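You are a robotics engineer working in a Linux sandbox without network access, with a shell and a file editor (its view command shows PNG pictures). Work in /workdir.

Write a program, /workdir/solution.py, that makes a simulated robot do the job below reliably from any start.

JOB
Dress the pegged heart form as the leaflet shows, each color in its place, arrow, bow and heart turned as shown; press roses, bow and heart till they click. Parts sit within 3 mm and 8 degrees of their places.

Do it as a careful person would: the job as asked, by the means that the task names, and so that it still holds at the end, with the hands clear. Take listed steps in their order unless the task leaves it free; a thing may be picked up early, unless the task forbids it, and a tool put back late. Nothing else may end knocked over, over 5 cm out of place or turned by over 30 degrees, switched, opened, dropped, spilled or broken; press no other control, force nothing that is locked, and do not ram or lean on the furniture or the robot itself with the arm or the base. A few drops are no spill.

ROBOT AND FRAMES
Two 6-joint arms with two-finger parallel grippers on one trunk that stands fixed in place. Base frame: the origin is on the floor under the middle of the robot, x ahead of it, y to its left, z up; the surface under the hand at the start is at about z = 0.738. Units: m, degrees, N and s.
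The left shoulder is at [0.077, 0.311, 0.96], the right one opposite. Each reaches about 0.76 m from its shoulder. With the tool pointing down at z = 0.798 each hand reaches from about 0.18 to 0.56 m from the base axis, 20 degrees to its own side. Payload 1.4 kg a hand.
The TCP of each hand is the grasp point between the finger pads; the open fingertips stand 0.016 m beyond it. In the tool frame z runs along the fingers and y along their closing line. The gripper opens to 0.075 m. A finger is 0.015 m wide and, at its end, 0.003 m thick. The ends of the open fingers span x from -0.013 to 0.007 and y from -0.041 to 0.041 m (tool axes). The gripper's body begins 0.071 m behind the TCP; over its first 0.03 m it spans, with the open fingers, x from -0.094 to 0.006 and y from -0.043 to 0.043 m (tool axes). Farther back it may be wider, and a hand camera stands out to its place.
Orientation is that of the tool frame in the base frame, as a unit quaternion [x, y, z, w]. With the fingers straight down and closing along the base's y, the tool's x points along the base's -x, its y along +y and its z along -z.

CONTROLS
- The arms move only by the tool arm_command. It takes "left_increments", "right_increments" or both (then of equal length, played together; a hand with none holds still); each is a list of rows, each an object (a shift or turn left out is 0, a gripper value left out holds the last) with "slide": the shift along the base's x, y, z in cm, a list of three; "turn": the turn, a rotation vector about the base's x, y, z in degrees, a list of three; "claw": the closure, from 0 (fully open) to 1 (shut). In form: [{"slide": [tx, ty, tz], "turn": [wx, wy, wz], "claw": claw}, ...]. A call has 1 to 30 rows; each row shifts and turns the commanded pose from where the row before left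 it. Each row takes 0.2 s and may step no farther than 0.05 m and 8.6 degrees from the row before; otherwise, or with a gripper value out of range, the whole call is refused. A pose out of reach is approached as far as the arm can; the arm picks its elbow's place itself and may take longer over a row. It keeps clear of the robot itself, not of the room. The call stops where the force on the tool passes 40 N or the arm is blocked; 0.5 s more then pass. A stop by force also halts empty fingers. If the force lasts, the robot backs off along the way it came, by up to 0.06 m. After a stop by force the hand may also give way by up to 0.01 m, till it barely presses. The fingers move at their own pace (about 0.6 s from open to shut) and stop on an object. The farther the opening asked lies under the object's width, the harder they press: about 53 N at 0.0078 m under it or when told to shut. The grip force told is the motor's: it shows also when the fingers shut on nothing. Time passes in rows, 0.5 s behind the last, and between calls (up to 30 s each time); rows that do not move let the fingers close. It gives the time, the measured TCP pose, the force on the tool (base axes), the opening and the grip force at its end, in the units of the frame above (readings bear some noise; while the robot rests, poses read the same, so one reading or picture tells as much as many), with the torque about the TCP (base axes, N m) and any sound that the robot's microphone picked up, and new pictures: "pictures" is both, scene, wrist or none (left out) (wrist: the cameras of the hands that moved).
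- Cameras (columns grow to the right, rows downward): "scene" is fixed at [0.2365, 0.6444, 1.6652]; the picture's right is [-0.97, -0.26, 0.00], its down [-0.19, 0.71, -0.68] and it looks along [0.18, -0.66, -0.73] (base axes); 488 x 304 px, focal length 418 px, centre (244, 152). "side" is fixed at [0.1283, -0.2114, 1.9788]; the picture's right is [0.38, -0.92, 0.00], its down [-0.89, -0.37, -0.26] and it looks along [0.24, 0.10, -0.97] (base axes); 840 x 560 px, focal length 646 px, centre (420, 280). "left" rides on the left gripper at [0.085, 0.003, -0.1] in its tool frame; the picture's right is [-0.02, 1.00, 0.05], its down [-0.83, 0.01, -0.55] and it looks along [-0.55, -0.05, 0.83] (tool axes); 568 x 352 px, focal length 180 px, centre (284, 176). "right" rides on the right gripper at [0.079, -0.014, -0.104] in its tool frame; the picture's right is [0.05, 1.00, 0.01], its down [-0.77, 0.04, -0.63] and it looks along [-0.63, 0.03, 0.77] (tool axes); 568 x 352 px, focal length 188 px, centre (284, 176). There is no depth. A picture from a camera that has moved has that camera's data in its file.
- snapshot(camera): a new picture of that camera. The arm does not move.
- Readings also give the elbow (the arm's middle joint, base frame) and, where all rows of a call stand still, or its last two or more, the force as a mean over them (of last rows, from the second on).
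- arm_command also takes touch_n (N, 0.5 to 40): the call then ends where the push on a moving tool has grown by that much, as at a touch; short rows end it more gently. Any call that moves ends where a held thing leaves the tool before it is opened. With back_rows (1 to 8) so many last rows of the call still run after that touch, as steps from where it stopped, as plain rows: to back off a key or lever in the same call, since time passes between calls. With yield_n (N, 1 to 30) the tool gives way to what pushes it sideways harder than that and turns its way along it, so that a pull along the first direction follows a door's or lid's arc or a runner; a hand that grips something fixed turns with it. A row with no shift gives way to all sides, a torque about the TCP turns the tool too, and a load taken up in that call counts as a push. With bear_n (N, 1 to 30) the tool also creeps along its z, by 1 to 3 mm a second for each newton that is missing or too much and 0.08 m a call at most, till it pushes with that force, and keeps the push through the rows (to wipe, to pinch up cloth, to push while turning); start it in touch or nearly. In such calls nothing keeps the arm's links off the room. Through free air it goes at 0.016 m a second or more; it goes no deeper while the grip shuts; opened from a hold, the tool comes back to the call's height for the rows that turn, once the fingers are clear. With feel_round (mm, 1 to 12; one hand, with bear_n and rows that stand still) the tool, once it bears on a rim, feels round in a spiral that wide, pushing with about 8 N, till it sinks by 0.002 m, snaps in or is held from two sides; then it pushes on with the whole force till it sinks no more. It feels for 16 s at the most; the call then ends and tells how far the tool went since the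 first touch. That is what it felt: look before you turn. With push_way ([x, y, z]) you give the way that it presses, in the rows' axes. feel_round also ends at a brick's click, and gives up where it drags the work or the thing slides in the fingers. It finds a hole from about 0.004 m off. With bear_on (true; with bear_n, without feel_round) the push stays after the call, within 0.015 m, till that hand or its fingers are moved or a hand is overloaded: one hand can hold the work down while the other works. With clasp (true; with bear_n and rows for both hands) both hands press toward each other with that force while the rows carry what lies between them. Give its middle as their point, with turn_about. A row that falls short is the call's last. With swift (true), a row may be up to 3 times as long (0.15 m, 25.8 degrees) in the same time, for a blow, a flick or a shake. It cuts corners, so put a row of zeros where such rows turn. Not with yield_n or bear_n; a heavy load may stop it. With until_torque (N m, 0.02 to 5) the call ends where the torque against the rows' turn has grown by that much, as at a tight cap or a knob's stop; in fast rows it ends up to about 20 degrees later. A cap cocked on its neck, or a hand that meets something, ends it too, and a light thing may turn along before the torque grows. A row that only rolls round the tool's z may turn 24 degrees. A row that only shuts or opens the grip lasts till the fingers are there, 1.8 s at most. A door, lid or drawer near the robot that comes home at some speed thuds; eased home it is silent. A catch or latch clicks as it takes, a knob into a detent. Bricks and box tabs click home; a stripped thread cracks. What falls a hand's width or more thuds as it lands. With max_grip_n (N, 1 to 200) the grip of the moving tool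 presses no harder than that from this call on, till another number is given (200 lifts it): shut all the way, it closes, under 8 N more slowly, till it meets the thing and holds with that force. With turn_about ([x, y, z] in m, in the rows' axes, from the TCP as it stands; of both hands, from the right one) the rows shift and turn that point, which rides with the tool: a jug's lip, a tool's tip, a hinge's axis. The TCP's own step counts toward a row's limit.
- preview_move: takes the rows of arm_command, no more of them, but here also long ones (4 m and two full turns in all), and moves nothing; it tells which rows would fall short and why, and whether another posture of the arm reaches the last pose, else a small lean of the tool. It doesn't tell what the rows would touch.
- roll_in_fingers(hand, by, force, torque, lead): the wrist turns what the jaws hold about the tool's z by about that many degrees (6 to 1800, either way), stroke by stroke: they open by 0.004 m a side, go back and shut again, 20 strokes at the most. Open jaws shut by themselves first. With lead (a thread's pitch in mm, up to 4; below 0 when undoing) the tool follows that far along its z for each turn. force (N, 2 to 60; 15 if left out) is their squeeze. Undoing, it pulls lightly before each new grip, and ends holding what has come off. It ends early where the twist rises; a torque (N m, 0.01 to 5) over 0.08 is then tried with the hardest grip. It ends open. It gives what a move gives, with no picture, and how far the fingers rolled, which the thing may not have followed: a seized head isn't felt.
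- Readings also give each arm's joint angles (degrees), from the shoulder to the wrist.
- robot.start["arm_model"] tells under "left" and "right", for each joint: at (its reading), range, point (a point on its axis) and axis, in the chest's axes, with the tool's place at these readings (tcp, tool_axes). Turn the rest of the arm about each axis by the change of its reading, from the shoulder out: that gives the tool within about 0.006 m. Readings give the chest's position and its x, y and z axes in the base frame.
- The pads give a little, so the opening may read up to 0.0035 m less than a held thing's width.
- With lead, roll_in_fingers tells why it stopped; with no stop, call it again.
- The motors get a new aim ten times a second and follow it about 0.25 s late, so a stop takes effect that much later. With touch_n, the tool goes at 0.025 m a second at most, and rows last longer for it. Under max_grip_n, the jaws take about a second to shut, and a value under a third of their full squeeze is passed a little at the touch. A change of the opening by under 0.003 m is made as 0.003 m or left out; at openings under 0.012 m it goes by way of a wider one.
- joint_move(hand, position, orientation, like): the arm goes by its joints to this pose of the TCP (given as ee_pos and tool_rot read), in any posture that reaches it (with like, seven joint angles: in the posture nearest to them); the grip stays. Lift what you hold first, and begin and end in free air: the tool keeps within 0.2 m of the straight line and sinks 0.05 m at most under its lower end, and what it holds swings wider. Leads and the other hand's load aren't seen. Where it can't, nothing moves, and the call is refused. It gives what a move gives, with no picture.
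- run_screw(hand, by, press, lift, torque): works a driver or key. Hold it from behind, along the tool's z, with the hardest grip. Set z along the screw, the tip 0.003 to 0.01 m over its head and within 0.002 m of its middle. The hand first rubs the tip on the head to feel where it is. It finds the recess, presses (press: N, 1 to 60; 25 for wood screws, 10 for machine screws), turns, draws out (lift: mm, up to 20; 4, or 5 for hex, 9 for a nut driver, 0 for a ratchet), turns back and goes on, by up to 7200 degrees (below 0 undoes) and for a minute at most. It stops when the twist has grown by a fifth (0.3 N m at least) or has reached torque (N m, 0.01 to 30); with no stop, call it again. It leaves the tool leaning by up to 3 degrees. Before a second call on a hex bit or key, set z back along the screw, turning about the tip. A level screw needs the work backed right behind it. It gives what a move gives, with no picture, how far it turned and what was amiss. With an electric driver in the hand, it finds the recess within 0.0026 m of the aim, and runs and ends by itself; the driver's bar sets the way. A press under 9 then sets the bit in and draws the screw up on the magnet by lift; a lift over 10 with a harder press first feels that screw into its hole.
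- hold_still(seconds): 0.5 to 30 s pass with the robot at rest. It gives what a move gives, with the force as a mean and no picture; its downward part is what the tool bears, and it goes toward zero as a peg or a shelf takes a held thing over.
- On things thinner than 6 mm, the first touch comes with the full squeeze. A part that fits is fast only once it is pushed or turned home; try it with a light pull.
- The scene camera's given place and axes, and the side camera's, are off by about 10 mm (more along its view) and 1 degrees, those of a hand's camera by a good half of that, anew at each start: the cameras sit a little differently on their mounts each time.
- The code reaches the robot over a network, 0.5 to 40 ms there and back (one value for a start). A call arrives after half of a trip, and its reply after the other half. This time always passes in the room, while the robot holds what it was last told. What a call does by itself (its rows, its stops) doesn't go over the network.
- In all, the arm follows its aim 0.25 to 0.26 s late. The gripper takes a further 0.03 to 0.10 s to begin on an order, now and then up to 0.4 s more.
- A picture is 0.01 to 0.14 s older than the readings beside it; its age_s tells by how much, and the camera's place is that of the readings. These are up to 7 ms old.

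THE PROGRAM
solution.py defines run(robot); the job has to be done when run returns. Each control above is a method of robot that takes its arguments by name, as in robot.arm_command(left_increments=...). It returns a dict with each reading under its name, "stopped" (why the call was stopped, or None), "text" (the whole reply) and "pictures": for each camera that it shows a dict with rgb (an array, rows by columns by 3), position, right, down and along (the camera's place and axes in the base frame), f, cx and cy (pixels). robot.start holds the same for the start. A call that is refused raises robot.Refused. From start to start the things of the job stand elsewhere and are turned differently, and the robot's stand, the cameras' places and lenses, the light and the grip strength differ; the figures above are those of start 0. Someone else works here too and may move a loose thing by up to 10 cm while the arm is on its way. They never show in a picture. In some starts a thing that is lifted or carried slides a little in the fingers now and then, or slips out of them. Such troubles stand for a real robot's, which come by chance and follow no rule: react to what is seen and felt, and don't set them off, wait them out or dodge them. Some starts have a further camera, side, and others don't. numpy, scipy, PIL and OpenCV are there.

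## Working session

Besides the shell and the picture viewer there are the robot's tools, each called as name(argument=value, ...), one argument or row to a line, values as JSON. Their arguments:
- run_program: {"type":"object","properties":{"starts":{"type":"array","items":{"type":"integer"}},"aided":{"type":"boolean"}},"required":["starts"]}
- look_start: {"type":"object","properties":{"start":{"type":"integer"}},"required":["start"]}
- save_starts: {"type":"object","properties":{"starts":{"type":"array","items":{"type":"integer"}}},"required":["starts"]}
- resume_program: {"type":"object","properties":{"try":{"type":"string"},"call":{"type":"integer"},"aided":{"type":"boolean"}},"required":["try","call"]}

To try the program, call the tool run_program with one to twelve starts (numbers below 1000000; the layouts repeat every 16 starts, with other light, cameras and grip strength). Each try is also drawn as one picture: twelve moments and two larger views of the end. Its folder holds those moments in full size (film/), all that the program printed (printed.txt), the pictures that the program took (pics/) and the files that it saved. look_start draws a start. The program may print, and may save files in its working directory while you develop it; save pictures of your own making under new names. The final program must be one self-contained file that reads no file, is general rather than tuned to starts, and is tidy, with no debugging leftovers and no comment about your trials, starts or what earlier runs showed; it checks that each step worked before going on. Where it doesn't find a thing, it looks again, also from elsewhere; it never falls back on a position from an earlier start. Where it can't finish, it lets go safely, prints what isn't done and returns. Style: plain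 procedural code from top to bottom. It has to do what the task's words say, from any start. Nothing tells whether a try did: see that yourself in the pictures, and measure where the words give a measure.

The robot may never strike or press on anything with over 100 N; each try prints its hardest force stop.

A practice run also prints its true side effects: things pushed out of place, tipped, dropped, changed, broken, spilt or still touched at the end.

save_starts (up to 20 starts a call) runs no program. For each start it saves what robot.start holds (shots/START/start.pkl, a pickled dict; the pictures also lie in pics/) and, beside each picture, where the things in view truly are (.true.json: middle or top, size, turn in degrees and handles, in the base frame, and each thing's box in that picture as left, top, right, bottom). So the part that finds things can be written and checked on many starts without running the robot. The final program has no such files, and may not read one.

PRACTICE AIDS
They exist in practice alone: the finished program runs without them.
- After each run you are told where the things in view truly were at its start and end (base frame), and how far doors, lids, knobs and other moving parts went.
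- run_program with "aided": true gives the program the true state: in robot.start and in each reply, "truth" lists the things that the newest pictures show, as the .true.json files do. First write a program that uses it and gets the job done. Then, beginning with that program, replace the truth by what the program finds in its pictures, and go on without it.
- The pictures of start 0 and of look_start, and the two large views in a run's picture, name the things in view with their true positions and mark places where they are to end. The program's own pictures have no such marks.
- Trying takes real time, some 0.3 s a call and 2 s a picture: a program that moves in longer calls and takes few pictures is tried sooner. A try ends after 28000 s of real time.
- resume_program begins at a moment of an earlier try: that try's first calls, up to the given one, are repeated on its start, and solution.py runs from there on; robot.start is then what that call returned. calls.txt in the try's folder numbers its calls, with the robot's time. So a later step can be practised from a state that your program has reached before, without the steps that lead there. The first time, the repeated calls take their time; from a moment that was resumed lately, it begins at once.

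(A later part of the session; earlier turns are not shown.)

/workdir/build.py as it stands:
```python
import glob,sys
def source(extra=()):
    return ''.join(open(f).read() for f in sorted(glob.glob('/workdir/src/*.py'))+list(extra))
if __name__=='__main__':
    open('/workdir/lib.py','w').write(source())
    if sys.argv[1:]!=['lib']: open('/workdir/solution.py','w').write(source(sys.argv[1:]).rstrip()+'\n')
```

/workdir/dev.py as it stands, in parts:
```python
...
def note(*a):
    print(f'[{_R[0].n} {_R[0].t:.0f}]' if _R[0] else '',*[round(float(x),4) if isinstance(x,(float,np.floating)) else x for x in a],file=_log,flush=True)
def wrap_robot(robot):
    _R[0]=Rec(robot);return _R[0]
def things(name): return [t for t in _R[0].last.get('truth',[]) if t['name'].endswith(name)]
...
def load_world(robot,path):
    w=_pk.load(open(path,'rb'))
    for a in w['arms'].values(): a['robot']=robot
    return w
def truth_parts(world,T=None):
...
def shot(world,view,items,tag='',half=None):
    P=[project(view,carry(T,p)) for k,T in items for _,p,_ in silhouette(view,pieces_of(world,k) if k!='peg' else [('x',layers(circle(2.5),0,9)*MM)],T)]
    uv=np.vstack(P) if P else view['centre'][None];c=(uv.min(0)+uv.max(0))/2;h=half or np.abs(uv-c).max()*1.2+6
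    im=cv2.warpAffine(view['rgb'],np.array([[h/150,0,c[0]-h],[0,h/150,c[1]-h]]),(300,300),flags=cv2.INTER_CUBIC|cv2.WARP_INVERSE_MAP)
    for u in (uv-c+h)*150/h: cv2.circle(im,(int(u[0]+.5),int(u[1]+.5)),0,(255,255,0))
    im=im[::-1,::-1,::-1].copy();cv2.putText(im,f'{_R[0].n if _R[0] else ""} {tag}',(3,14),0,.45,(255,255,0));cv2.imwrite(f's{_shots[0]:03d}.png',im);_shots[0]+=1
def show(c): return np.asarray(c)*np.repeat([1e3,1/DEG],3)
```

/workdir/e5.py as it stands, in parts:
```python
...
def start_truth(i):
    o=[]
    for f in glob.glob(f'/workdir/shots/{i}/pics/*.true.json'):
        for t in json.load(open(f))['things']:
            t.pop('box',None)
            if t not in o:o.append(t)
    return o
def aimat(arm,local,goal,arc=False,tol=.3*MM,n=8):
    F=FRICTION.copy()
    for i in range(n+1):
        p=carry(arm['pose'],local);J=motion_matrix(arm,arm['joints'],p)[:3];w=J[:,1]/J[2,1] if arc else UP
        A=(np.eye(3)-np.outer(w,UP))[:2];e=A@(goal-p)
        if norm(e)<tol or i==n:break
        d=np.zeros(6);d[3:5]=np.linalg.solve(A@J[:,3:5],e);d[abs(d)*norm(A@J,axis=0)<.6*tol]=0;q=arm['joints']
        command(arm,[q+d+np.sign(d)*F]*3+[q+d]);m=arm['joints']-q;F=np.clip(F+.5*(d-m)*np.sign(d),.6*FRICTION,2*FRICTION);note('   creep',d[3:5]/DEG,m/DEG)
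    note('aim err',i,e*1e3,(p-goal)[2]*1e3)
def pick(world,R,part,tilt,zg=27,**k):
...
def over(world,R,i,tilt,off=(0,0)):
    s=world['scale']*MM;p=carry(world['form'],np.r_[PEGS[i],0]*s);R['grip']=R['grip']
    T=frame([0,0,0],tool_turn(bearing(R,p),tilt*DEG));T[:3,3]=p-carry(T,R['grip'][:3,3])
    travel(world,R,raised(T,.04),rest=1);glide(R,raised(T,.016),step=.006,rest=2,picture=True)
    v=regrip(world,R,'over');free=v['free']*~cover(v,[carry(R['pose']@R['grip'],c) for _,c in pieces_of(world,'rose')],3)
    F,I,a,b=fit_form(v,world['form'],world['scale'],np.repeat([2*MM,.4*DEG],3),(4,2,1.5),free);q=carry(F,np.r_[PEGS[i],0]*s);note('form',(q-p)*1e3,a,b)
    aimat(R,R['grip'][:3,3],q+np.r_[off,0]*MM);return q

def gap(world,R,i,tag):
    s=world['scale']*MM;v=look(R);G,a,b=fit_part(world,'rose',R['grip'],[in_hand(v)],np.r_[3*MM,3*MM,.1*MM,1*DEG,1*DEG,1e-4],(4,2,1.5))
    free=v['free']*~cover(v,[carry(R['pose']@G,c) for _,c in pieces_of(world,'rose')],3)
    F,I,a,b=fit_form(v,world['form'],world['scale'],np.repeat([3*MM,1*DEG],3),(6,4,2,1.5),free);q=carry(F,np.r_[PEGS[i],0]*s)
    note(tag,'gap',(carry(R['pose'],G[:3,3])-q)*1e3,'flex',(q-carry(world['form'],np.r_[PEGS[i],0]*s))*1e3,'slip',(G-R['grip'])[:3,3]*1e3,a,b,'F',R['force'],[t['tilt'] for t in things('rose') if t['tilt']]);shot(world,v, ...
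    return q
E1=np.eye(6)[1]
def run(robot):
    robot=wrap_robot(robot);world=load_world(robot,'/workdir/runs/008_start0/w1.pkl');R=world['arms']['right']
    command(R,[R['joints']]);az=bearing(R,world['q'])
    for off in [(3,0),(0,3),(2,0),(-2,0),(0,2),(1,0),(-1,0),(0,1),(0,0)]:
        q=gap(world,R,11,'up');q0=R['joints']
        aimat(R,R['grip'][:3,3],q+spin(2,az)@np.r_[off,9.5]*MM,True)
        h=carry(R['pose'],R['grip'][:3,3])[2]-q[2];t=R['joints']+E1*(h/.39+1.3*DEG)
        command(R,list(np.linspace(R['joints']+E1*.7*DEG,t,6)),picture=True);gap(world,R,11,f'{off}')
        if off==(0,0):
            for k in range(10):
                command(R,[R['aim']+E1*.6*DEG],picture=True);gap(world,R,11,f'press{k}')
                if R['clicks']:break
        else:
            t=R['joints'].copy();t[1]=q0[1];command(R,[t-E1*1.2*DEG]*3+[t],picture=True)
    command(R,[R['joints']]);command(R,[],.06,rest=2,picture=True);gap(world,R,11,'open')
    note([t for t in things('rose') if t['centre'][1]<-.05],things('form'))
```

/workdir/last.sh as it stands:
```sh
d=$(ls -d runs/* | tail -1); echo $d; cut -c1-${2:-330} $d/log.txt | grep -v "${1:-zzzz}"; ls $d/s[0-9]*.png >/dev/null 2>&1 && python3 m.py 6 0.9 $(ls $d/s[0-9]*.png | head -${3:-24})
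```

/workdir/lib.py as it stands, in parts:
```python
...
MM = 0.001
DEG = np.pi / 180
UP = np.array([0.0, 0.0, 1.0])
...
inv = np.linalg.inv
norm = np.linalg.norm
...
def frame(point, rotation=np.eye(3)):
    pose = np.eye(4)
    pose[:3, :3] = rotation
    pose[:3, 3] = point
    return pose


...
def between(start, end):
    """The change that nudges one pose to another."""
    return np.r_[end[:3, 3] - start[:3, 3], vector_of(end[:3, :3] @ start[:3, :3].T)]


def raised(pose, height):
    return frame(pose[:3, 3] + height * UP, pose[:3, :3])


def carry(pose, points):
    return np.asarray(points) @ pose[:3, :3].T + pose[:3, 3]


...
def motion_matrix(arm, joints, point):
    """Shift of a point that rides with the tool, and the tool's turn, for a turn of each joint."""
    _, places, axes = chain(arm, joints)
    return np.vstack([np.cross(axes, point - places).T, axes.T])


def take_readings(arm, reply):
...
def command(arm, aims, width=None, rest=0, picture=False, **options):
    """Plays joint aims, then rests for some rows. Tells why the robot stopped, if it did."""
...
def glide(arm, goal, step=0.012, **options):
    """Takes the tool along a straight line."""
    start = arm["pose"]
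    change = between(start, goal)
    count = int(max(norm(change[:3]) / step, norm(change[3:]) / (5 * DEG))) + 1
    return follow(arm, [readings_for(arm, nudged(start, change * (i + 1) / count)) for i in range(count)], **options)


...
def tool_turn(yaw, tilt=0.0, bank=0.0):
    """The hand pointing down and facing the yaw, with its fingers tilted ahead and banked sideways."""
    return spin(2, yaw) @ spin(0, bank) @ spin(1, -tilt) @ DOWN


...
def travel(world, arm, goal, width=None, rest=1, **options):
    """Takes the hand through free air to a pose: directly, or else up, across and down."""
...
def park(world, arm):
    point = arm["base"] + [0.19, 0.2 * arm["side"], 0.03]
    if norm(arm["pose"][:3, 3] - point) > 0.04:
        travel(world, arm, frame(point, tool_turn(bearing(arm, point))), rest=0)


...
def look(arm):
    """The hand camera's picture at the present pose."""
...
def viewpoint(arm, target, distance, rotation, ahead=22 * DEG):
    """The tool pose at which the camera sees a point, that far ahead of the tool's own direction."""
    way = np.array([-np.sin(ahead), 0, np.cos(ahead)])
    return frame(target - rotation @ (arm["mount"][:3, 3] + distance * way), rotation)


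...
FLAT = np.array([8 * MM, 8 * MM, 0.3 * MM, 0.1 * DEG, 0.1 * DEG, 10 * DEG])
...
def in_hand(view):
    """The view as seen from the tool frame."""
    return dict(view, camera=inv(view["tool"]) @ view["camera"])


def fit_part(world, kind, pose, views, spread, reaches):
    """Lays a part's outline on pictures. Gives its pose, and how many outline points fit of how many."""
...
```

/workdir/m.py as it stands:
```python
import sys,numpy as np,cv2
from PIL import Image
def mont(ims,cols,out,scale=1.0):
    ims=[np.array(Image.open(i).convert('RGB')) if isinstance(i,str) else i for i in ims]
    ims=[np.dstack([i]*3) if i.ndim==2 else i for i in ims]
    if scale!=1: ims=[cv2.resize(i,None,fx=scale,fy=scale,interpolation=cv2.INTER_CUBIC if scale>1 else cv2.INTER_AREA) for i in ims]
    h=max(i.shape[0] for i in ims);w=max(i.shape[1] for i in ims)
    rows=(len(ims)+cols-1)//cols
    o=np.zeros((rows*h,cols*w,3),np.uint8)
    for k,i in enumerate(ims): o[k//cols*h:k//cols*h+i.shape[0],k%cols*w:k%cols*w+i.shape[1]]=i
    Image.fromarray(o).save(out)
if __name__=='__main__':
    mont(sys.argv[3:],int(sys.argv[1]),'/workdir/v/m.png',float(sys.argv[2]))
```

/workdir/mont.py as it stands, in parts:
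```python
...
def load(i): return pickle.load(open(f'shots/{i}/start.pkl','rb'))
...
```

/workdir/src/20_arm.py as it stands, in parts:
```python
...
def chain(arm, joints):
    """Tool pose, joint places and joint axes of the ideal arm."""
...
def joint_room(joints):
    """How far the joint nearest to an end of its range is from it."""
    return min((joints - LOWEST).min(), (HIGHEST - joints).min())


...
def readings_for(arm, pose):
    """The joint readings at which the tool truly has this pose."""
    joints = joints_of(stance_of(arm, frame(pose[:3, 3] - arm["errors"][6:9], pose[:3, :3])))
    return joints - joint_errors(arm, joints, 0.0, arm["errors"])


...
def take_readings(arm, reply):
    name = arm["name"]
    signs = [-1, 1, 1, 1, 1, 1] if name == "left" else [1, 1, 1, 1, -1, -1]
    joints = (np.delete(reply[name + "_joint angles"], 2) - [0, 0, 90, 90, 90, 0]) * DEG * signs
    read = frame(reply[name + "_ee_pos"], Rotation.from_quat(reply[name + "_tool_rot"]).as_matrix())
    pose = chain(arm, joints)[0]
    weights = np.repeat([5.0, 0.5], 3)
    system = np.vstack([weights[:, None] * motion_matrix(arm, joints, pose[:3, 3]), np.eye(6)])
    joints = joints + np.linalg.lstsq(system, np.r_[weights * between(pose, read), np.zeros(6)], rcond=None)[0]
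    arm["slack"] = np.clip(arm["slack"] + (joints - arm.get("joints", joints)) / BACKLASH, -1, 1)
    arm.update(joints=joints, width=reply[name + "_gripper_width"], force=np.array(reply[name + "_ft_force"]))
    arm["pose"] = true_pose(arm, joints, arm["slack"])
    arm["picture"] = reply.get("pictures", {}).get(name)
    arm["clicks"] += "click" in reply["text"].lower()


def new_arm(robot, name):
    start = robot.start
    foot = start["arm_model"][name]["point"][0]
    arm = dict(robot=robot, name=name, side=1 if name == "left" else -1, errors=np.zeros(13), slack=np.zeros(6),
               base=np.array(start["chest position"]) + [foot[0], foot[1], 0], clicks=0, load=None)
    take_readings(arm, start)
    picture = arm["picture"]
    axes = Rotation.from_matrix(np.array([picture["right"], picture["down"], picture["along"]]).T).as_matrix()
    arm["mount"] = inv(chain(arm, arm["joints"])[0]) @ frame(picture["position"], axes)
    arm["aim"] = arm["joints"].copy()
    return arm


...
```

```bash
cd /workdir && sh last.sh
```

```text
runs/010_start0
[2 130] up gap [-1.81 -0.22 14.08] flex [-0.52  0.27  0.21] slip [-0.04 -0.07  0.01] 80 80 F [0.2 0.9 0.5] [1]
[3 131]    creep [-1.57 -0.15] [-0.1   0.01 -0.01 -1.42  0.01 -0.08]
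[4 132]    creep [-0.25 -0.17] [-0.   -0.02 -0.01 -0.18 -0.1  -0.02]
[5 134]    creep [-0.07 -0.18] [ 0.08  0.    0.02 -0.19 -0.04 -0.01]
[6 135]    creep [ 0.12 -0.18] [-0.05 -0.   -0.01  0.6  -0.25  0.01]
[7 136]    creep [-0.38  0.08] [-0.06 -0.02  0.01 -0.19  0.08  0.02]
[8 138]    creep [-0.29  0.08] [-0.    0.   -0.01 -0.01 -0.    0.  ]
[9 139]    creep [-0.28  0.08] [ 0.02 -0.   -0.01 -0.4   0.2  -0.01]
[10 140]    creep [0.12 0.  ] [ 0.06  0.03  0.01  0.19 -0.01  0.01]
[10 140] aim err 8 [-0.15  0.07] 5.9131
[11 142] (3, 0) gap [2.59 1.06 8.86] flex [-1.02  0.06 -0.22] slip [-0.06  0.04  0.02] 79 79 F [-3.1 -2.   5.8] [1]
[12 144] up gap [ 3.16  1.21 10.45] flex [-1.09  0.03 -0.81] slip [-0.03 -0.04  0.01] 81 81 F [ 1.1  0.7 -0.2] [2]
[13 145]    creep [0.68 0.94] [-0.01  0.04 -0.07  0.75  0.7   0.03]
[14 146]    creep [0.07 0.33] [ 0.01  0.02 -0.01  0.28  0.3  -0.02]
[15 148]    creep [-0.19  0.  ] [ 0.01 -0.01  0.03 -0.07  0.    0.02]
[16 149]    creep [-0.19  0.  ] [-0.02 -0.02  0.04 -0.26 -0.02  0.01]
[16 149] aim err 4 [-0.14  0.05] 0.5519
[17 151] (0, 3) gap [-1.29  2.61  8.91] flex [-0.83  0.01 -0.27] slip [-0.03 -0.11  0.02] 77 78 F [-2.8 -0.7  5.4] [1]
[18 152] up gap [-1.24  2.59  8.83] flex [-0.66  0.08 -0.15] slip [ 0.05 -0.15 -0.02] 78 78 F [-0.7 -0.2  0.7] [1]
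[19 154]    creep [-0.39 -0.91] [ 0.03  0.02  0.03 -0.69 -0.7  -0.01]
[20 155]    creep [ 0.24 -0.44] [-0.03  0.01  0.01 -0.01 -0.4  -0.  ]
[21 156]    creep [0.24 0.  ] [-0.07 -0.02 -0.03  0.18  0.01  0.01]
[22 158]    creep [0.15 0.  ] [-0.01  0.02 -0.04  0.24 -0.02  0.  ]
[23 159]    creep [-0.08  0.  ] [-0.01 -0.    0.    0.   -0.    0.  ]
[24 160]    creep [-0.08  0.  ] [-0.02 -0.02  0.04 -0.25  0.01 -0.02]
[24 160] aim err 6 [-0.2 -0.2] -0.4653
[25 162] (2, 0) gap [2.44 0.58 8.81] flex [-1.26  0.45 -0.26] slip [-0.07  0.01  0.03] 78 80 F [-2.3 -1.1  4.8] [1]
[26 163] up gap [2.49 0.61 8.81] flex [-1.32  0.43 -0.25] slip [-0.04  0.03  0.01] 78 79 F [ 0.7 -0.5  1.3] [1]
[27 165]    creep [1.13 0.12] [-0.03  0.    0.02  0.01  0.09  0.03]
[28 166]    creep [1.13 0.12] [-0.04  0.03 -0.04  0.05  0.02  0.  ]
[29 168]    creep [1.13 0.11] [-0.03 -0.01 -0.02  0.08 -0.01 -0.02]
[30 169]    creep [1.11 0.11] [ 0.04 -0.04  0.02  0.63  0.01  0.02]
[31 170]    creep [0.48 0.13] [-0.02  0.01  0.01 -0.    0.1   0.  ]
[32 172]    creep [0.48 0.13] [-0.   -0.   -0.04  0.08  0.   -0.  ]
[33 173]    creep [0.42 0.13] [ 0.   -0.    0.01  0.01  0.   -0.  ]
[34 174]    creep [0.41 0.13] [ 0.01 -0.    0.    0.    0.   -0.  ]
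[34 174] aim err 8 [-1.78 -0.3 ] -1.1649
[35 176] (-2, 0) gap [-0.35  0.25  1.05] flex [-0.71 -0.17 -0.25] slip [-0.12 -0.15  0.05] 73 77 F [-0.7 -0.6  0.8] [1]
[36 177] up gap [0.03 0.42 2.6 ] flex [-0.79 -0.19 -1.04] slip [ 0.03 -0.17 -0.02] 70 76 F [-0.5 -1.  -1. ] [1]
[37 179]    creep [0.76 0.44] [-0.08  0.06  0.    0.13  0.1   0.01]
[38 180]    creep [0.74 0.34] [-0.02  0.01 -0.03  0.06 -0.01  0.01]
[39 182]    creep [0.71 0.35] [-0.03  0.    0.   -0.    0.1  -0.02]
[40 183]    creep [0.71 0.26] [ 0.02  0.   -0.    0.01  0.01 -0.01]
[41 184]    creep [0.7  0.25] [ 0.02 -0.    0.    0.    0.01 -0.01]
[42 186]    creep [0.7  0.24] [-0.03 -0.    0.    0.   -0.01  0.01]
[43 187]    creep [0.7  0.24] [-0.02 -0.    0.    0.    0.1   0.  ]
[44 188]    creep [0.7  0.16] [-0.04  0.   -0.   -0.    0.02  0.  ]
[44 188] aim err 8 [-3.1  -0.39] -6.8444
[45 190] (0, 2) gap [-0.33  0.27  1.23] flex [-0.86  0.36 -0.04] slip [-0.17 -0.23  0.07] 71 77 F [-0.7 -0.1  1. ] [1]
[46 191] up gap [-0.49  0.22  1.26] flex [-0.81  0.37 -0.06] slip [-0.07 -0.21  0.03] 73 77 F [-0.7 -0.1 -0.3] [1]
[47 193]    creep [ 0.53 -0.18] [ 0.08  0.    0.02  0.01 -0.11  0.01]
[48 194]    creep [ 0.53 -0.18] [ 0.    0.01  0.   -0.   -0.    0.  ]
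[49 195]    creep [ 0.53 -0.18] [-0.04  0.   -0.   -0.    0.02  0.  ]
[50 197]    creep [ 0.53 -0.18] [-0.05  0.   -0.   -0.   -0.01 -0.01]
[51 198]    creep [ 0.53 -0.18] [-0.    0.02 -0.03 -0.03 -0.    0.  ]
[52 200]    creep [ 0.53 -0.18] [ 0.02 -0.01  0.01  0.01  0.01 -0.01]
[53 201]    creep [ 0.53 -0.18] [-0.06  0.   -0.   -0.    0.01  0.01]
[54 202]    creep [ 0.53 -0.18] [ 0.    0.01  0.   -0.   -0.    0.  ]
[54 202] aim err 8 [-1.84 -1.4 ] -8.2321
[55 204] (1, 0) gap [-0.5   0.22  0.6 ] flex [-0.87  0.39 -0.38] slip [-0.08 -0.16  0.03] 72 77 F [-1.1  0.5  1.6] [1]
[56 205] up gap [-0.45  0.14  0.24] flex [-0.8   0.43 -0.01] slip [-0.09 -0.26  0.04] 73 76 F [-0.7  0.1 -1.1] [1]
[57 207]    creep [ 1.1  -0.18] [ 0.04  0.01  0.01  0.02 -0.09  0.01]
[58 208]    creep [ 1.1  -0.18] [ 0.04 -0.    0.    0.   -0.02 -0.  ]
[59 209]    creep [ 1.1  -0.18] [-0.   -0.01 -0.    0.    0.   -0.  ]
[60 211]    creep [ 1.1  -0.18] [0. 0. 0. 0. 0. 0.]
[61 212]    creep [ 1.1  -0.18] [-0.02 -0.    0.01  0.01 -0.01  0.01]
[62 214]    creep [ 1.1  -0.18] [-0.01 -0.    0.    0.   -0.    0.  ]
[63 215]    creep [ 1.1  -0.18] [ 0.06  0.01 -0.03  0.06  0.01  0.01]
[64 216]    creep [ 1.1  -0.18] [-0.04 -0.    0.    0.   -0.01 -0.01]
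[64 216] aim err 8 [-4.06 -2.34] -9.2516
[65 218] (-1, 0) gap [-0.52  0.16  0.2 ] flex [-0.78  0.43 -0.  ] slip [-0.07 -0.22  0.03] 71 76 F [-1.6 -1.   0.3] [1]
[66 220] up gap [-0.49  0.14  0.18] flex [-0.78  0.44  0.01] slip [-0.1  -0.23  0.04] 70 76 F [ 0.9  0.9 -0.7] [1]
[67 221]    creep [0.86 0.14] [-0.03  0.04 -0.    0.01 -0.01  0.01]
[68 222]    creep [0.86 0.14] [ 0.    0.01 -0.03  0.06  0.02 -0.  ]
[69 224]    creep [0.86 0.14] [-0.01 -0.    0.    0.    0.08  0.  ]
[70 225]    creep [0.86 0.14] [ 0.01 -0.    0.    0.    0.   -0.  ]
[71 226]    creep [0.86 0.14] [-0.02  0.   -0.   -0.   -0.01  0.01]
[72 228]    creep [0.86 0.14] [-0.01 -0.    0.    0.   -0.    0.  ]
[73 229]    creep [0.86 0.14] [ 0.01 -0.    0.    0.    0.   -0.  ]
[74 230]    creep [0.86 0.14] [-0.04  0.   -0.    0.01  0.02  0.03]
[74 230] aim err 8 [-3.52 -0.98] -9.3133
[75 232] (0, 1) gap [-0.51  0.2   0.17] flex [-0.81  0.26 -0.09] slip [-0.1  -0.18  0.04] 73 76 F [-1.3 -1.1  0.1] [1]
[76 234] up gap [-0.49  0.16  0.08] flex [-0.81  0.23 -0.02] slip [-0.1  -0.23  0.04] 69 76 F [ 0.9  0.3 -0.2] [1]
[77 235]    creep [ 0.87 -0.17] [ 0.01  0.04 -0.04  0.08 -0.1  -0.  ]
[78 236]    creep [ 0.88 -0.17] [ 0.05  0.01 -0.    0.   -0.01 -0.01]
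[79 238]    creep [ 0.88 -0.17] [ 0.14 -0.02  0.03  0.03 -0.09 -0.  ]
[80 239]    creep [ 0.84 -0.17] [0. 0. 0. 0. 0. 0.]
[81 240]    creep [ 0.84 -0.17] [-0.02 -0.01 -0.    0.   -0.01  0.01]
[82 242]    creep [ 0.84 -0.17] [ 0.05  0.01  0.   -0.    0.01  0.02]
[83 243]    creep [ 0.84 -0.17] [ 0.01 -0.01  0.    0.01  0.   -0.  ]
[84 244]    creep [ 0.84 -0.17] [ 0.04 -0.    0.    0.   -0.02 -0.  ]
[84 244] aim err 8 [-3.02 -1.89] -9.4377
[85 246] (0, 0) gap [-0.55  0.16  0.13] flex [-0.94  0.14 -0.09] slip [-0.08 -0.23  0.03] 73 76 F [-0.9  0.5  0.6] [1]
[86 247] press0 gap [-0.52  0.17 -0.41] flex [-1.19  0.07 -0.23] slip [-0.14 -0.21  0.06] 72 76 F [-2.4  0.3  1.9] [1]
[87 248] press1 gap [-0.53  0.17 -0.42] flex [-1.2   0.05 -0.3 ] slip [-0.14 -0.22  0.06] 72 76 F [-1.1 -1.3  4.2] [1]
[88 249] press2 gap [-0.47  0.16 -0.46] flex [-1.37 -0.04 -0.65] slip [-0.18 -0.26  0.08] 72 76 F [-1.3 -0.9  7.1] [1]
[89 250] press3 gap [-0.53  0.18 -0.39] flex [-1.4  -0.09 -0.77] slip [-0.11 -0.25  0.05] 72 76 F [-2.9 -1.2  8.8] [1]
[90 250] press4 gap [-0.44  0.28 -0.55] flex [-1.55 -0.15 -0.98] slip [-0.12 -0.19  0.05] 70 75 F [-4.  -2.4  9.4] [1]
[91 251] press5 gap [-0.39  0.2  -0.51] flex [-1.7  -0.21 -1.14] slip [-0.09 -0.28  0.04] 70 75 F [-2.9 -1.6 12. ] [1]
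[92 252] press6 gap [-0.26  0.23 -0.59] flex [-1.76 -0.23 -1.19] slip [-0.1  -0.29  0.05] 70 75 F [-5.3 -1.8 14.3] [1]
[93 253] press7 gap [-0.17  0.35 -0.59] flex [-1.75 -0.2  -1.37] slip [-0.07 -0.21  0.03] 71 75 F [-5.2 -2.  15.7] []
[94 254] press8 gap [-0.08  0.39 -0.57] flex [-1.78 -0.21 -1.52] slip [-0.12 -0.2   0.05] 70 74 F [-6.2 -1.2 17.9] []
[95 254] press9 gap [ 0.12  0.43 -0.55] flex [-1.94 -0.27 -1.76] slip [-0.1  -0.23  0.04] 70 75 F [-7.1 -2.5 19.9] []
[97 256] open gap [ 0.08  0.58 -0.51] flex [-1.59 -0.08 -1.4 ] slip [-0.08 -0.04  0.04] 69 76 F [-0.6  0.   0. ] []
[97 256] [{'name': 'pop-on rose', 'centre': [0.468, -0.115, 0.784], 'size': [0.043, 0.043, 0.037], 'yaw': 76.0, 'tilt': 0, 'foot_top_z': [0.766, 0.802]}] [{'name': 'pegged heart form', 'centre': [0.439, -0.226, 0.761], 'size': [0.295, 0.274, 0.029], 'yaw': -104.0, 'tilt': 0, 'foot_top_z': [0.747, 0.775]}]
```

```bash
cd /workdir && python3 - <<'E'
s=open('e5.py').read()
s=s[:s.index('def run')]+'''
def run(robot):
    robot=wrap_robot(robot);world=load_world(robot,'/workdir/runs/008_start0/w1.pkl');R=world['arms']['right'];take_readings(R,robot.start)
    for f in (15,22,30):
        command(R,[],rest=10,bear_n=f,push_way=[0,0,-1],picture=True);note(robot.last['text'] if f==30 else '');gap(world,R,11,f'bear{f}')
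    for k in range(8):
        r=robot.arm_command(right_increments=[dict(slide=[0,0,-.8])],pictures='wrist');take_readings(R,r);gap(world,R,11,f'down{k}')
        if r['stopped']:break
'''
open('e6.py','w').write(s)
E
python3 build.py dev.py e6.py
```

```text
(no output)
```

resume_program(
  try="010_start0",
  call=88,
  aided=true,
)

```text
start 0: the program ran to its end; ended at 186 s after 6 calls; force stops 1, the hardest at 42 N; side effects: rose cream is still touched; picture: runs/011_start0/film.png
truly, at the start (base frame, m): pegged heart form middle [0.439, -0.225, 0.761], turned -104.0 degrees; cupid arrow middle [0.414, -0.603, 0.757], turned -45.0 degrees; pop-on rose middle [0.673, 0.02, 0.757], turned -16.0 degrees; pop-on rose middle [0.517, 0.12, 0.765], turned 49.0 degrees; pop-on rose middle [0.466, 0.075, 0.765], turned -39.0 degrees; pop-on rose middle [0.307, -0.019, 0.765], turned 101.0 degrees; pop-on rose middle [0.58, 0.139, 0.765], turned 92.0 degrees; pop-on rose middle [0.509, 0.004, 0.765], turned 112.0 degrees; pop-on rose middle [0.447, 0.154, 0.765], turned -172.0 degrees; pop-on rose middle [0.367, 0.056, 0.765], turned -142.0 degrees; pop-on rose middle [0.469, 0.23, 0.757], turned -117.0 degrees; pop-on rose middle [0.568, -0.017, 0.765], turned -125.0 degrees; pop-on rose middle [0.376, 0.142, 0.765], turned -144.0 degrees; ribbon bow middle [0.468, -0.448, 0.755], turned -119.0 degrees; pop-on heart middle [0.368, -0.436, 0.754], turned 29.0 degrees; wreath project board middle [0.436, -0.214, 0.743], turned -99.0 degrees
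truly, at the end (base frame, m): pegged heart form middle [0.439, -0.225, 0.761], turned -104.0 degrees; cupid arrow middle [0.414, -0.603, 0.757], turned -45.0 degrees; pop-on rose middle [0.673, 0.02, 0.757], turned -16.0 degrees; pop-on rose middle [0.517, 0.12, 0.765], turned 49.0 degrees; pop-on rose middle [0.466, 0.075, 0.765], turned -39.0 degrees; pop-on rose middle [0.469, -0.115, 0.784], turned 76.0 degrees; pop-on rose middle [0.58, 0.139, 0.765], turned 92.0 degrees; pop-on rose middle [0.509, 0.004, 0.765], turned 112.0 degrees; pop-on rose middle [0.447, 0.154, 0.765], turned -172.0 degrees; pop-on rose middle [0.367, 0.056, 0.765], turned -142.0 degrees; pop-on rose middle [0.469, 0.23, 0.757], turned -117.0 degrees; pop-on rose middle [0.568, -0.017, 0.765], turned -125.0 degrees; pop-on rose middle [0.376, 0.142, 0.765], turned -144.0 degrees; ribbon bow middle [0.468, -0.448, 0.755], turned -119.0 degrees; pop-on heart middle [0.368, -0.436, 0.754], turned 29.0 degrees; wreath project board middle [0.436, -0.214, 0.743], turned -99.0 degrees
```

```bash
cd /workdir && sh last.sh
```

```text
runs/011_start0
[1 178] 
[1 178] bear15 gap [-0.05  0.2  -0.52] flex [-0.95  0.15 -1.4 ] slip [-0.06 -0.33  0.03] 69 76 F [-4.6 -0.8 14.7] []
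[2 181] 
[2 181] bear22 gap [ 0.41  0.5  -0.66] flex [-1.09  0.15 -1.74] slip [ 0.1  -0.17 -0.04] 68 75 F [-8.5 -2.4 23.5] []
[3 184] t: 183.8
left_ee_pos: [0.2509, 0.5011, 0.9939]
left_tool_rot: [-0.393, 0.919, 0.005, 0.009]
left_ft_force: [1.8, 0.4, -2.2]
left_mean force: [0.48, 0.04, -1.1]
left_torque: [0.01, -0.02, 0.03]
left_gripper_width: 0.0751
left_finger_force: 0.1
left_joint angles: [-46.4, 9.8, 0.0, 90.5, 78.6, 90.1, -0.1]
left_elbow: [0.105, 0.347, 1.22]
right_ee_pos: [0.4636, -0.1219, 0.7804]
right_tool_rot: [-0.203, 0.969, 0.048, 0.136]
right_ft_force: [-11.7, -3.4, 29.1]
right_mean force: [-11.59, -4.23, 27.75]
right_torque: [-0.17, -0.35, -0.04]
right_gripper_width: 0.0413
right_finger_force: 53.0
right_joint angles: [22.9, 42.9, 0.0, 91.9, 28.8, 87.6, -0.3]
right_elbow: [0.2441, -0.222, 1.153]
right joints allow a turn about the tool's z of: [120.0, -120.0]
chest position: [-0.0007, 0.0, 0.9599]
chest axes: [[1.0, 0.0, 0.0007], [0.0, 1.0, 0.0], [-0.0007, 0.0, 1.0]]
[3 184] bear30 gap [ 0.3   0.64 -0.55] flex [-1.09  0.   -3.94] slip [ 0.08 -0.13 -0.04] 68 75 F [-11.7  -3.4  29.1] []
[4 185] down0 gap [ 0.36  0.7  -0.64] flex [-2.27 -0.53 -6.39] slip [ 0.07 -0.12 -0.04] 68 75 F [-13.8  -6.2  33.5] []
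[5 185] down1 gap [ 0.32  0.66 -0.56] flex [-2.   -0.42 -6.73] slip [ 0.06 -0.16 -0.03] 69 75 F [-15.5  -6.1  36.4] []
[6 186]   reply: stopped in row 1 (right hand): the force on the tool passed its limit at 42 N (the readings are from after the stop); the commanded pose is now the measured one ['stops so far: 1, the hardest at 42 N', 'stopped in row 1 (right hand): the force on the tool passed its limit at 42 N (the readings are from after the
[6 186] down2 gap [ 0.28  0.69 -0.53] flex [-0.58  0.2  -1.97] slip [ 0.04 -0.11 -0.03] 71 75 F [-0.9 -0.8  6.2] []
```

```bash
cd /workdir && cat > calls.py <<'E'
import pickle,cv2
def calls(d,pics=False):
    f=open(f'/workdir/runs/{d}/calls.pkl','rb')
    while True:
        try: n,k,r=pickle.load(f)
        except (EOFError,pickle.UnpicklingError): return
        if pics:
            for p in r.get('pictures',{}).values(): p['rgb']=cv2.imdecode(p['rgb'],1)
        yield n,k,r
E
python3 - <<'E'
from calls import *
K=set()
for d in('010_start0','011_start0'):
  for n,k,r in calls(d): K|=set(r)
print(K)
s=open('e5.py').read()
s=s[:s.index('def run')].replace(";note('   creep',d[3:5]/DEG,m/DEG)","")+'''
STIFF=np.array([80,80,80,10,10,10.])
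def insert(world,R,i,tilt):
    q=over(world,R,i,tilt)
    for k in range(4):
        q=gap(world,R,i,'up');q0=R['joints']
        aimat(R,R['grip'][:3,3],q+UP*9*MM,True,.5*MM)
        h=carry(R['pose'],R['grip'][:3,3])[2]-q[2];t=R['joints']+E1*(h/.39+1.3*DEG)
        command(R,list(np.linspace(R['joints']+E1*.7*DEG,t,6)),picture=True);q=gap(world,R,i,'down')
        if carry(R['pose'],R['grip'][:3,3])[2]-q[2]<6*MM:break
        t=R['joints']-E1*.8*DEG;command(R,[t-E1*1.2*DEG]*3+[t],picture=True)
    for f in (4,8,12,16,20,25,30):
        J=motion_matrix(R,R['joints'],carry(R['pose'],R['grip'][:3,3]));command(R,list(np.linspace(R['aim'],R['joints']-J[2]*f/STIFF,3)[1:]),rest=2,picture=True);gap(world,R,i,f'press{f}');note('    ',R['joints']/DEG)
        if R['clicks']:break
    R['clicks']=0
    command(R,list(np.linspace(R['aim'],R['joints'],3)[1:]));command(R,[],.06,rest=2,picture=True);gap(world,R,i,'open');R['load']['pose']=R['pose']@R['grip'];R['load']=None;glide(R,raised(R['pose'],.06))
def run(robot):
    robot=wrap_robot(robot);world=load_world(robot,'/workdir/runs/007_start0/w0.pkl');R=world['arms']['right'];world['views']=[]
    world['parts']=truth_parts(world,start_truth(0))
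    near=lambda x,y:min(world['parts'],key=lambda p:norm(p['pose'][:2,3]-[x,y]))
    pick(world,R,near(.466,.075),25);insert(world,R,11,25)
    pick(world,R,near(.307,-.019),12);insert(world,R,13,12)
'''
s=s.replace("    aimat(R,R['grip'][:3,3],q+np.r_[off,0]*MM);return q","    command(R,[R['joints']]);return q")
open('e6.py','w').write(s)
E
python3 build.py dev.py e6.py
```

```text
{'right_mean force', 'left_joint angles', 'left_torque', "right joints allow a turn about the tool's z of", 'right_torque', 'chest axes', 'left_mean force', 'pictures', 'right_joint angles', 'right_finger_force', 'chest position', 'left_gripper_width', 'left_tool_rot', 'left_ee_pos', 'right_elbow', 'stopped in row 1 (right hand)', 'arm_model', 'left_finger_force', 'stopped', 'right_gripper_width', 't', 'left_elbow', 'truth', 'text', 'right_ee_pos', 'left_ft_force', 'stops so far', 'right_tool_rot', 'right_ft_force'}
```

resume_program(
  try="007_start0",
  call=34,
  aided=true,
)

```text
start 0: the program ran to its end; ended at 199 s after 64 calls; force stops 0; side effects: none; picture: runs/012_start0/film.png
truly, at the start (base frame, m): pegged heart form middle [0.439, -0.225, 0.761], turned -104.0 degrees; cupid arrow middle [0.414, -0.603, 0.757], turned -45.0 degrees; pop-on rose middle [0.673, 0.02, 0.757], turned -16.0 degrees; pop-on rose middle [0.517, 0.12, 0.765], turned 49.0 degrees; pop-on rose middle [0.466, 0.075, 0.765], turned -39.0 degrees; pop-on rose middle [0.307, -0.019, 0.765], turned 101.0 degrees; pop-on rose middle [0.58, 0.139, 0.765], turned 92.0 degrees; pop-on rose middle [0.509, 0.004, 0.765], turned 112.0 degrees; pop-on rose middle [0.447, 0.154, 0.765], turned -172.0 degrees; pop-on rose middle [0.367, 0.056, 0.765], turned -142.0 degrees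; pop-on rose middle [0.469, 0.23, 0.757], turned -117.0 degrees; pop-on rose middle [0.568, -0.017, 0.765], turned -125.0 degrees; pop-on rose middle [0.376, 0.142, 0.765], turned -144.0 degrees; ribbon bow middle [0.468, -0.448, 0.755], turned -119.0 degrees; pop-on heart middle [0.368, -0.436, 0.754], turned 29.0 degrees; wreath project board middle [0.436, -0.214, 0.743], turned -99.0 degrees
truly, at the end (base frame, m): pegged heart form middle [0.439, -0.226, 0.761], turned -104.0 degrees; cupid arrow middle [0.414, -0.603, 0.757], turned -45.0 degrees; pop-on rose middle [0.673, 0.02, 0.757], turned -16.0 degrees; pop-on rose middle [0.517, 0.12, 0.765], turned 49.0 degrees; pop-on rose middle [0.468, -0.115, 0.784], turned -55.0 degrees; pop-on rose middle [0.352, -0.174, 0.784], turned 102.0 degrees; pop-on rose middle [0.58, 0.139, 0.765], turned 92.0 degrees; pop-on rose middle [0.509, 0.004, 0.765], turned 112.0 degrees; pop-on rose middle [0.447, 0.154, 0.765], turned -172.0 degrees; pop-on rose middle [0.367, 0.056, 0.765], turned -142.0 degrees; pop-on rose middle [0.469, 0.23, 0.757], turned -117.0 degrees; pop-on rose middle [0.568, -0.017, 0.765], turned -125.0 degrees; pop-on rose middle [0.376, 0.142, 0.765], turned -144.0 degrees; ribbon bow middle [0.468, -0.448, 0.755], turned -119.0 degrees; pop-on heart middle [0.368, -0.436, 0.754], turned 29.0 degrees; wreath project board middle [0.436, -0.214, 0.743], turned -99.0 degrees
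```

```bash
cd /workdir && sh last.sh
```

```text
runs/012_start0
[1 108] fit [-3.07  0.01  0.1  -0.    0.    0.99] 63 108
[2 109] mid [-1.4  -1.61  1.11 -0.05  0.24  0.01]
[3 111] down [-1.08 -1.32  2.94  0.03  0.15  0.01]
[6 115] aim err 3 [-0.26  0.11] 3.4952
[7 116] fit [-0.03  2.1   0.11 -0.01 -0.   -1.03] 84 122
[8 118] width 0.0413 52.5
[8 118] grip shut [ 0.56 -0.71  0.06 -1.28  0.74 -0.  ] 69 97 w 0.0413 []
[9 119] grip up [-0.53 -0.54  0.31 -1.71  1.43 -0.  ] 76 97 w 0.0413 [1]
[11 124] grip over [-0.2   0.08  0.12  0.53  0.7  -0.06] 72 98 w 0.0413 [1]
[11 124] form [-1.87  1.91  0.35] 85 85
[13 126] up gap [ 0.13 -3.91 15.27] flex [-1.85  1.89  0.31] slip [ 0.04 -0.05 -0.03] 85 85 F [ 0.3 -0.4  1.4] [1]
[18 132] aim err 5 [-0.37  0.07] 7.5087
[19 134] down gap [-0.26  0.39  0.59] flex [-2.02  0.99 -0.2 ] slip [ 0.   -0.05 -0.  ] 74 78 F [-1.  -1.2  3.5] [1]
[20 136] press4 gap [-0.31  0.37  0.61] flex [-1.88  0.54 -0.35] slip [ 0.03 -0.06 -0.02] 74 78 F [0.8 0.6 3.5] [1]
[20 136]      [ 22.67  38.92   6.89 -67.2    2.88   0.59]
[21 137] press8 gap [-0.34  0.35  0.47] flex [-2.23 -0.17 -0.7 ] slip [ 0.02 -0.03 -0.01] 73 78 F [0.  1.1 5.7] [1]
[21 137]      [ 22.7   38.92   7.   -67.22   2.72   0.61]
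[22 138]   reply: None ['heard: snap']
[22 138] press12 gap [ 0.09  0.29 -0.5 ] flex [-2.29 -1.36 -0.73] slip [-0.06 -0.12  0.02] 73 78 F [-1.1  1.9 11. ] [1]
[22 138]      [ 22.73  39.03   7.12 -67.4    2.4    0.8 ]
[23 140] press16 gap [ 0.03  0.3  -0.47] flex [-2.27 -2.49 -1.14] slip [-0.08 -0.07  0.04] 74 78 F [ 0.4  0.3 14.6] [1]
[23 140]      [ 22.86  39.04   7.19 -67.29   2.1    0.81]
[24 141] press20 gap [ 0.15  0.34 -0.59] flex [-3.71 -3.78 -2.14] slip [-0.13 -0.06  0.07] 73 79 F [-2.   1.3 20.8] []
[24 141]      [ 22.9   39.09   7.3  -67.11   1.91   0.8 ]
[25 143] press25 gap [ 0.03  0.3  -0.5 ] flex [-6.14 -5.58 -4.05] slip [-0.1  -0.02  0.05] 76 79 F [-1.1  0.3 24.3] []
[25 143]      [ 22.95  39.11   7.64 -66.97   1.72   0.9 ]
[26 144] press30 gap [-4.86 -3.45 -4.34] flex [-3.59 -3.26 -4.61] slip [-0.08  0.01  0.04] 8 77 F [ 0.1  1.3 29.9] []
[26 144]      [ 22.91  39.65   7.7  -66.88   1.6    0.91]
[28 147] open gap [ 0.31  0.39 -0.79] flex [-0.6  -2.92 -1.46] slip [-0.92  0.04  0.5 ] 65 74 F [1.1 0.5 0.2] []
[30 151] fit [ 2.12  0.14 -0.03  0.   -0.   -0.21] 26 93
[31 152] mid [-1.9  -1.01 -1.57 -0.57  0.59  0.11]
[32 153] down [-2.19 -1.23 -0.75 -0.31  0.37  0.12]
[37 160] aim err 5 [0.03 0.21] -0.6996
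[38 161] fit [-0.71  1.13 -0.06  0.01  0.    2.3 ] 38 121
[39 162] width 0.0413 53.1
[39 162] grip shut [-0.32 -0.2  -0.13  4.36 -0.33  0.  ] 37 84 w 0.0413 [2]
[40 164] grip up [ 0.5   0.04 -0.01  0.62 -3.75 -0.27] 45 82 w 0.0413 [2]
[42 168] grip over [ 0.27 -0.13 -0.04 -0.58 -0.8  -0.09] 48 81 w 0.0413 [2]
[42 168] form [-0.14  0.52  0.74] 155 176
[44 170] up gap [-0.8  -1.48 14.41] flex [0.08 0.44 0.82] slip [0.03 0.07 0.  ] 153 175 F [ 0.8 -0.1 -0.3] [2]
[46 172] aim err 2 [0.23 0.34] 5.6467
[47 174] down gap [-1.6  -0.16  6.96] flex [0.25 0.1  0.64] slip [ 0.18  0.33 -0.01] 151 173 F [-1.8 -2.   6.4] [2]
[48 175] up gap [-0.02  0.13  9.25] flex [-0.17 -0.05  0.17] slip [0.02 0.03 0.01] 159 173 F [-0.5  0.1  0.2] [2]
[48 175] aim err 0 [ 0.14 -0.05] 0.2609
[49 177] down gap [-1.51 -0.19  6.92] flex [0.19 0.1  0.59] slip [ 0.11  0.29 -0.  ] 156 173 F [-1.2 -1.1  5.8] [2]
[50 179] up gap [-1.38 -0.23  6.93] flex [0.17 0.1  0.59] slip [0.01 0.21 0.01] 155 173 F [ 0.8 -0.1  0.1] [2]
[50 179] aim err 0 [ 0.19 -0.01] -2.0557
[51 180] down gap [-1.43 -0.3   6.93] flex [0.16 0.08 0.46] slip [0.06 0.16 0.  ] 154 173 F [-2.4 -0.5  8.3] [2]
[52 182] up gap [-0.12  0.15  9.15] flex [-0.14 -0.03  0.04] slip [0.04 0.09 0.  ] 156 173 F [ 0.2 -0.4  0.3] [2]
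[52 182] aim err 0 [ 0.13 -0.05] 0.1627
[53 184] down gap [-1.36 -0.3   6.95] flex [0.13 0.02 0.5 ] slip [0.06 0.21 0.  ] 155 175 F [-2.2 -0.7  5.7] [2]
[55 186] press4 gap [-0.06  0.08  9.18] flex [0.16 0.04 0.67] slip [0.04 0.09 0.  ] 156 174 F [ 0.1 -0.8  1. ] [2]
[55 186]      [ 21.1   27.68  22.4  -58.38   1.68   0.53]
[56 188] press8 gap [-1.32 -0.33  6.92] flex [0.27 0.12 0.82] slip [0.03 0.22 0.  ] 157 175 F [0.3 0.4 4.5] [2]
[56 188]      [ 21.1   28.08  22.43 -58.37   1.6    0.5 ]
[57 189] press12 gap [-1.26 -0.45  6.93] flex [ 0.04 -0.01  0.72] slip [-0.    0.1   0.01] 154 175 F [-0.9  0.1 10. ] [2]
[57 189]      [ 21.1   28.09  22.47 -58.32   1.53   0.58]
[58 191] press16 gap [-1.32 -0.37  6.94] flex [-0.22 -0.45  0.41] slip [0.03 0.22 0.01] 157 176 F [ 1.   0.6 13.6] [2]
[58 191]      [ 21.12  28.11  22.51 -58.39   1.43   0.6 ]
[59 192] press20 gap [-1.39 -0.45  6.95] flex [-0.31 -0.67  0.37] slip [ 0.11  0.28 -0.01] 156 176 F [-0.3  0.6 18.3] [2]
[59 192]      [ 21.05  28.11  22.52 -58.3    1.38   0.6 ]
[60 194] press25 gap [-1.35 -0.5   6.85] flex [-0.52 -1.01  0.12] slip [ 0.13  0.32 -0.  ] 157 175 F [-0.1  0.7 23.7] [2]
[60 194]      [ 21.05  28.17  22.51 -58.27   1.28   0.62]
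[61 195] press30 gap [-0.76 -0.86  6.89] flex [-4.43 -2.87 -4.01] slip [-0.18 -0.17  0.02] 157 176 F [-0.2  0.6 26.7] [2]
[61 195]      [ 21.1   28.68  22.88 -58.3    1.18   0.61]
[63 197] open gap [-3.45 -0.66  6.62] flex [-0.25 -0.79  0.03] slip [ 2.22  1.2  -0.18] 148 182 F [2.  0.1 0.7] [62]
```

```bash
cd /workdir && python3 - <<'E'
s=open('src/20_arm.py').read()
s=s.replace('''    pose = chain(arm, joints)[0]
    weights''','''    chest = frame(reply["chest position"], Rotation.from_matrix(np.transpose(reply["chest axes"])).as_matrix())
    read = frame(arm["chest"]) @ inv(chest) @ read
    pose = chain(arm, joints)[0]
    weights''').replace('"click" in reply["text"].lower()','"snap" in reply["text"] or "click" in reply["text"]').replace('''[foot[0], foot[1], 0], clicks=0, load=None)''','''[foot[0], foot[1], 0], chest=start["chest position"],
               clicks=0, load=None)''')
open('src/20_arm.py','w').write(s)
s=open('dev.py').read().replace("a['robot']=robot","a['robot']=robot;a.setdefault('chest',[0,0,.96])");open('dev.py','w').write(s)
s=open('e6.py').read()
s=s[:s.index('def run')]+'''
def grab(world,R,part,local,yaw,tilt,w):
    s=world['scale']*MM;k=part['kind'];G=frame(np.array(local)*s,tool_turn(yaw*DEG,tilt*DEG));T=part['pose']@G;note('room',joint_room(readings_for(R,T))/DEG)
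    travel(world,R,raised(T,.05),w,rest=2,picture=True);v=look(R)
    P,a,b=fit_part(world,k,part['pose'],[v],FLAT,(6,4,2,1.5));note('fit',show(between(part['pose'],P)),a,b);shot(world,v,[(k,P)],'hover');part['pose']=P;T=P@G
    glide(R,T,step=.006,rest=1);aimat(R,[0,0,0],T[:3,3],tol=MM);note('down',show(between(T,R['pose'])))
    v=look(R);P,a,b=fit_part(world,k,part['pose'],[v],FLAT*[1,1,10,1,1,1],(4,2,1.5));note('fit',show(between(part['pose'],P)),a,b);shot(world,v,[(k,P)],'down');part['pose']=P
    command(R,[],0,rest=3,picture=True);note('width',R['width']);R['load']=part;R['grip']=inv(R['pose'])@P
    glide(R,raised(R['pose'],.05),rest=1,picture=True);v=look(R)
    G,a,b=fit_part(world,k,R['grip'],[in_hand(v)],np.r_[3*MM,3*MM,2*MM,2*DEG,2*DEG,8*DEG],(6,4,2,1.5));note('grip',show(between(R['pose']@R['grip'],R['pose']@G)),a,b,R['width'],things(k));R['grip']=G;shot(world,v,[(k,R['pose']@G)],'held')
def run(robot):
    robot=wrap_robot(robot);world=load_world(robot,'/workdir/runs/007_start0/w0.pkl');R=world['arms']['right'];L=world['arms']['left'];world['views']=[]
    world['parts']=truth_parts(world,start_truth(0));K={p['kind']:p for p in world['parts']}
    for k,loc,yaw,w in(('heart',(0,7,18),-90,.07),('bow',(0,0,20),180,.04)):
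        if k=='heart': yaw=0;loc=(0,-3,18)
        grab(world,R,K[k],loc,yaw,0,w)
        T=frame([.36,-.03,1.03],tool_turn(70*DEG,85*DEG));travel(world,R,T);P=R['pose']@R['grip']
        T=viewpoint(L,P[:3,3],.2,tool_turn(-100*DEG,75*DEG));note(joint_room(readings_for(L,T))/DEG);travel(world,L,T,rest=3,picture=True);v=look(L)
        P,a,b=fit_part(world,k,P,[v],np.repeat([8*MM,2*DEG],3),(10,6,4,2,1.5));note(a,b);shot(world,v,[(k,P),('peg',P@np.diag([1,1,0,1]))],'under')
        _pk.dump((dict(v,maps={}),P),open(k+'.pkl','wb'));park(world,L)
        T=K[k]['pose']@inv(R['grip']);travel(world,R,raised(T,.04));glide(R,raised(T,.002));command(R,[],w,rest=2);R['load']=None;glide(R,raised(T,.06))
'''
open('e7.py','w').write(s)
E
python3 build.py dev.py e7.py
```

```text
(no output)
```

resume_program(
  try="007_start0",
  call=34,
  aided=true,
)

```text
start 0: the program ran to its end; ended at 192 s after 37 calls; force stops 0; side effects: none; picture: runs/013_start0/film.png
truly, at the start (base frame, m): pegged heart form middle [0.439, -0.225, 0.761], turned -104.0 degrees; cupid arrow middle [0.414, -0.603, 0.757], turned -45.0 degrees; pop-on rose middle [0.673, 0.02, 0.757], turned -16.0 degrees; pop-on rose middle [0.517, 0.12, 0.765], turned 49.0 degrees; pop-on rose middle [0.466, 0.075, 0.765], turned -39.0 degrees; pop-on rose middle [0.307, -0.019, 0.765], turned 101.0 degrees; pop-on rose middle [0.58, 0.139, 0.765], turned 92.0 degrees; pop-on rose middle [0.509, 0.004, 0.765], turned 112.0 degrees; pop-on rose middle [0.447, 0.154, 0.765], turned -172.0 degrees; pop-on rose middle [0.367, 0.056, 0.765], turned -142.0 degrees; pop-on rose middle [0.469, 0.23, 0.757], turned -117.0 degrees; pop-on rose middle [0.568, -0.017, 0.765], turned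 -125.0 degrees; pop-on rose middle [0.376, 0.142, 0.765], turned -144.0 degrees; ribbon bow middle [0.468, -0.448, 0.755], turned -119.0 degrees; pop-on heart middle [0.368, -0.436, 0.754], turned 29.0 degrees; wreath project board middle [0.436, -0.214, 0.743], turned -99.0 degrees
truly, at the end (base frame, m): pegged heart form middle [0.439, -0.225, 0.761], turned -104.0 degrees; cupid arrow middle [0.414, -0.603, 0.757], turned -45.0 degrees; pop-on rose middle [0.673, 0.02, 0.757], turned -16.0 degrees; pop-on rose middle [0.517, 0.12, 0.765], turned 49.0 degrees; pop-on rose middle [0.466, 0.075, 0.765], turned -39.0 degrees; pop-on rose middle [0.307, -0.019, 0.765], turned 101.0 degrees; pop-on rose middle [0.58, 0.139, 0.765], turned 92.0 degrees; pop-on rose middle [0.509, 0.004, 0.765], turned 112.0 degrees; pop-on rose middle [0.447, 0.154, 0.765], turned -172.0 degrees; pop-on rose middle [0.367, 0.056, 0.765], turned -142.0 degrees; pop-on rose middle [0.469, 0.23, 0.757], turned -117.0 degrees; pop-on rose middle [0.568, -0.017, 0.765], turned -125.0 degrees; pop-on rose middle [0.376, 0.142, 0.765], turned -144.0 degrees; ribbon bow middle [0.467, -0.448, 0.755], turned -119.0 degrees; pop-on heart middle [0.365, -0.435, 0.754], turned 29.0 degrees; wreath project board middle [0.436, -0.214, 0.743], turned -99.0 degrees
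```

```bash
cd /workdir && sh last.sh; python3 m.py 4 1.3 $(ls -d runs/* | tail -1)/s0*.png
```

```text
runs/013_start0
[0 102] room 47.9471
[1 104] fit [ 1.62 -2.97  0.52 -0.01 -0.01  0.62] 90 93
[5 111] aim err 3 [-0.26 -0.21] -1.0184
[5 111] down [ 0.26  0.21 -1.02 -0.11 -0.3   0.13]
[6 112] fit [-0.34  0.15  0.25 -0.04  0.03 -0.06] 118 118
[7 114] width 0.0427
[8 116] grip [ 0.94  0.92 -0.51 -1.32 -0.75 -3.82] 83 83 0.0427 [{'name': 'pop-on heart', 'centre': [0.368, -0.435, 0.802], 'size': [0.046, 0.046, 0.014], 'yaw': 25.0, 'tilt': 0, 'foot_top_z': [0.795, 0.809]}]
[9 120] 13.1338
[11 128] 61 71
[16 143] room 33.8498
[17 146] fit [1.53 0.75 0.36 0.01 0.02 0.59] 132 183
[26 160] aim err 8 [0.34 1.46] 0.6766
[26 160] down [-0.34 -1.46  0.68  0.34 -0.53 -0.32]
[27 160] fit [-0.5  -0.2   2.09  0.01  0.02  0.24] 100 182
[28 162] width 0.0194
[29 164] grip [-1.04  1.86 -3.56  0.16  3.43  1.61] 81 133 0.0194 [{'name': 'ribbon bow', 'centre': [0.464, -0.446, 0.8], 'size': [0.066, 0.053, 0.021], 'yaw': -118.0, 'tilt': 1, 'foot_top_z': [0.785, 0.815]}]
[30 169] 12.8125
[32 176] 104 171
```

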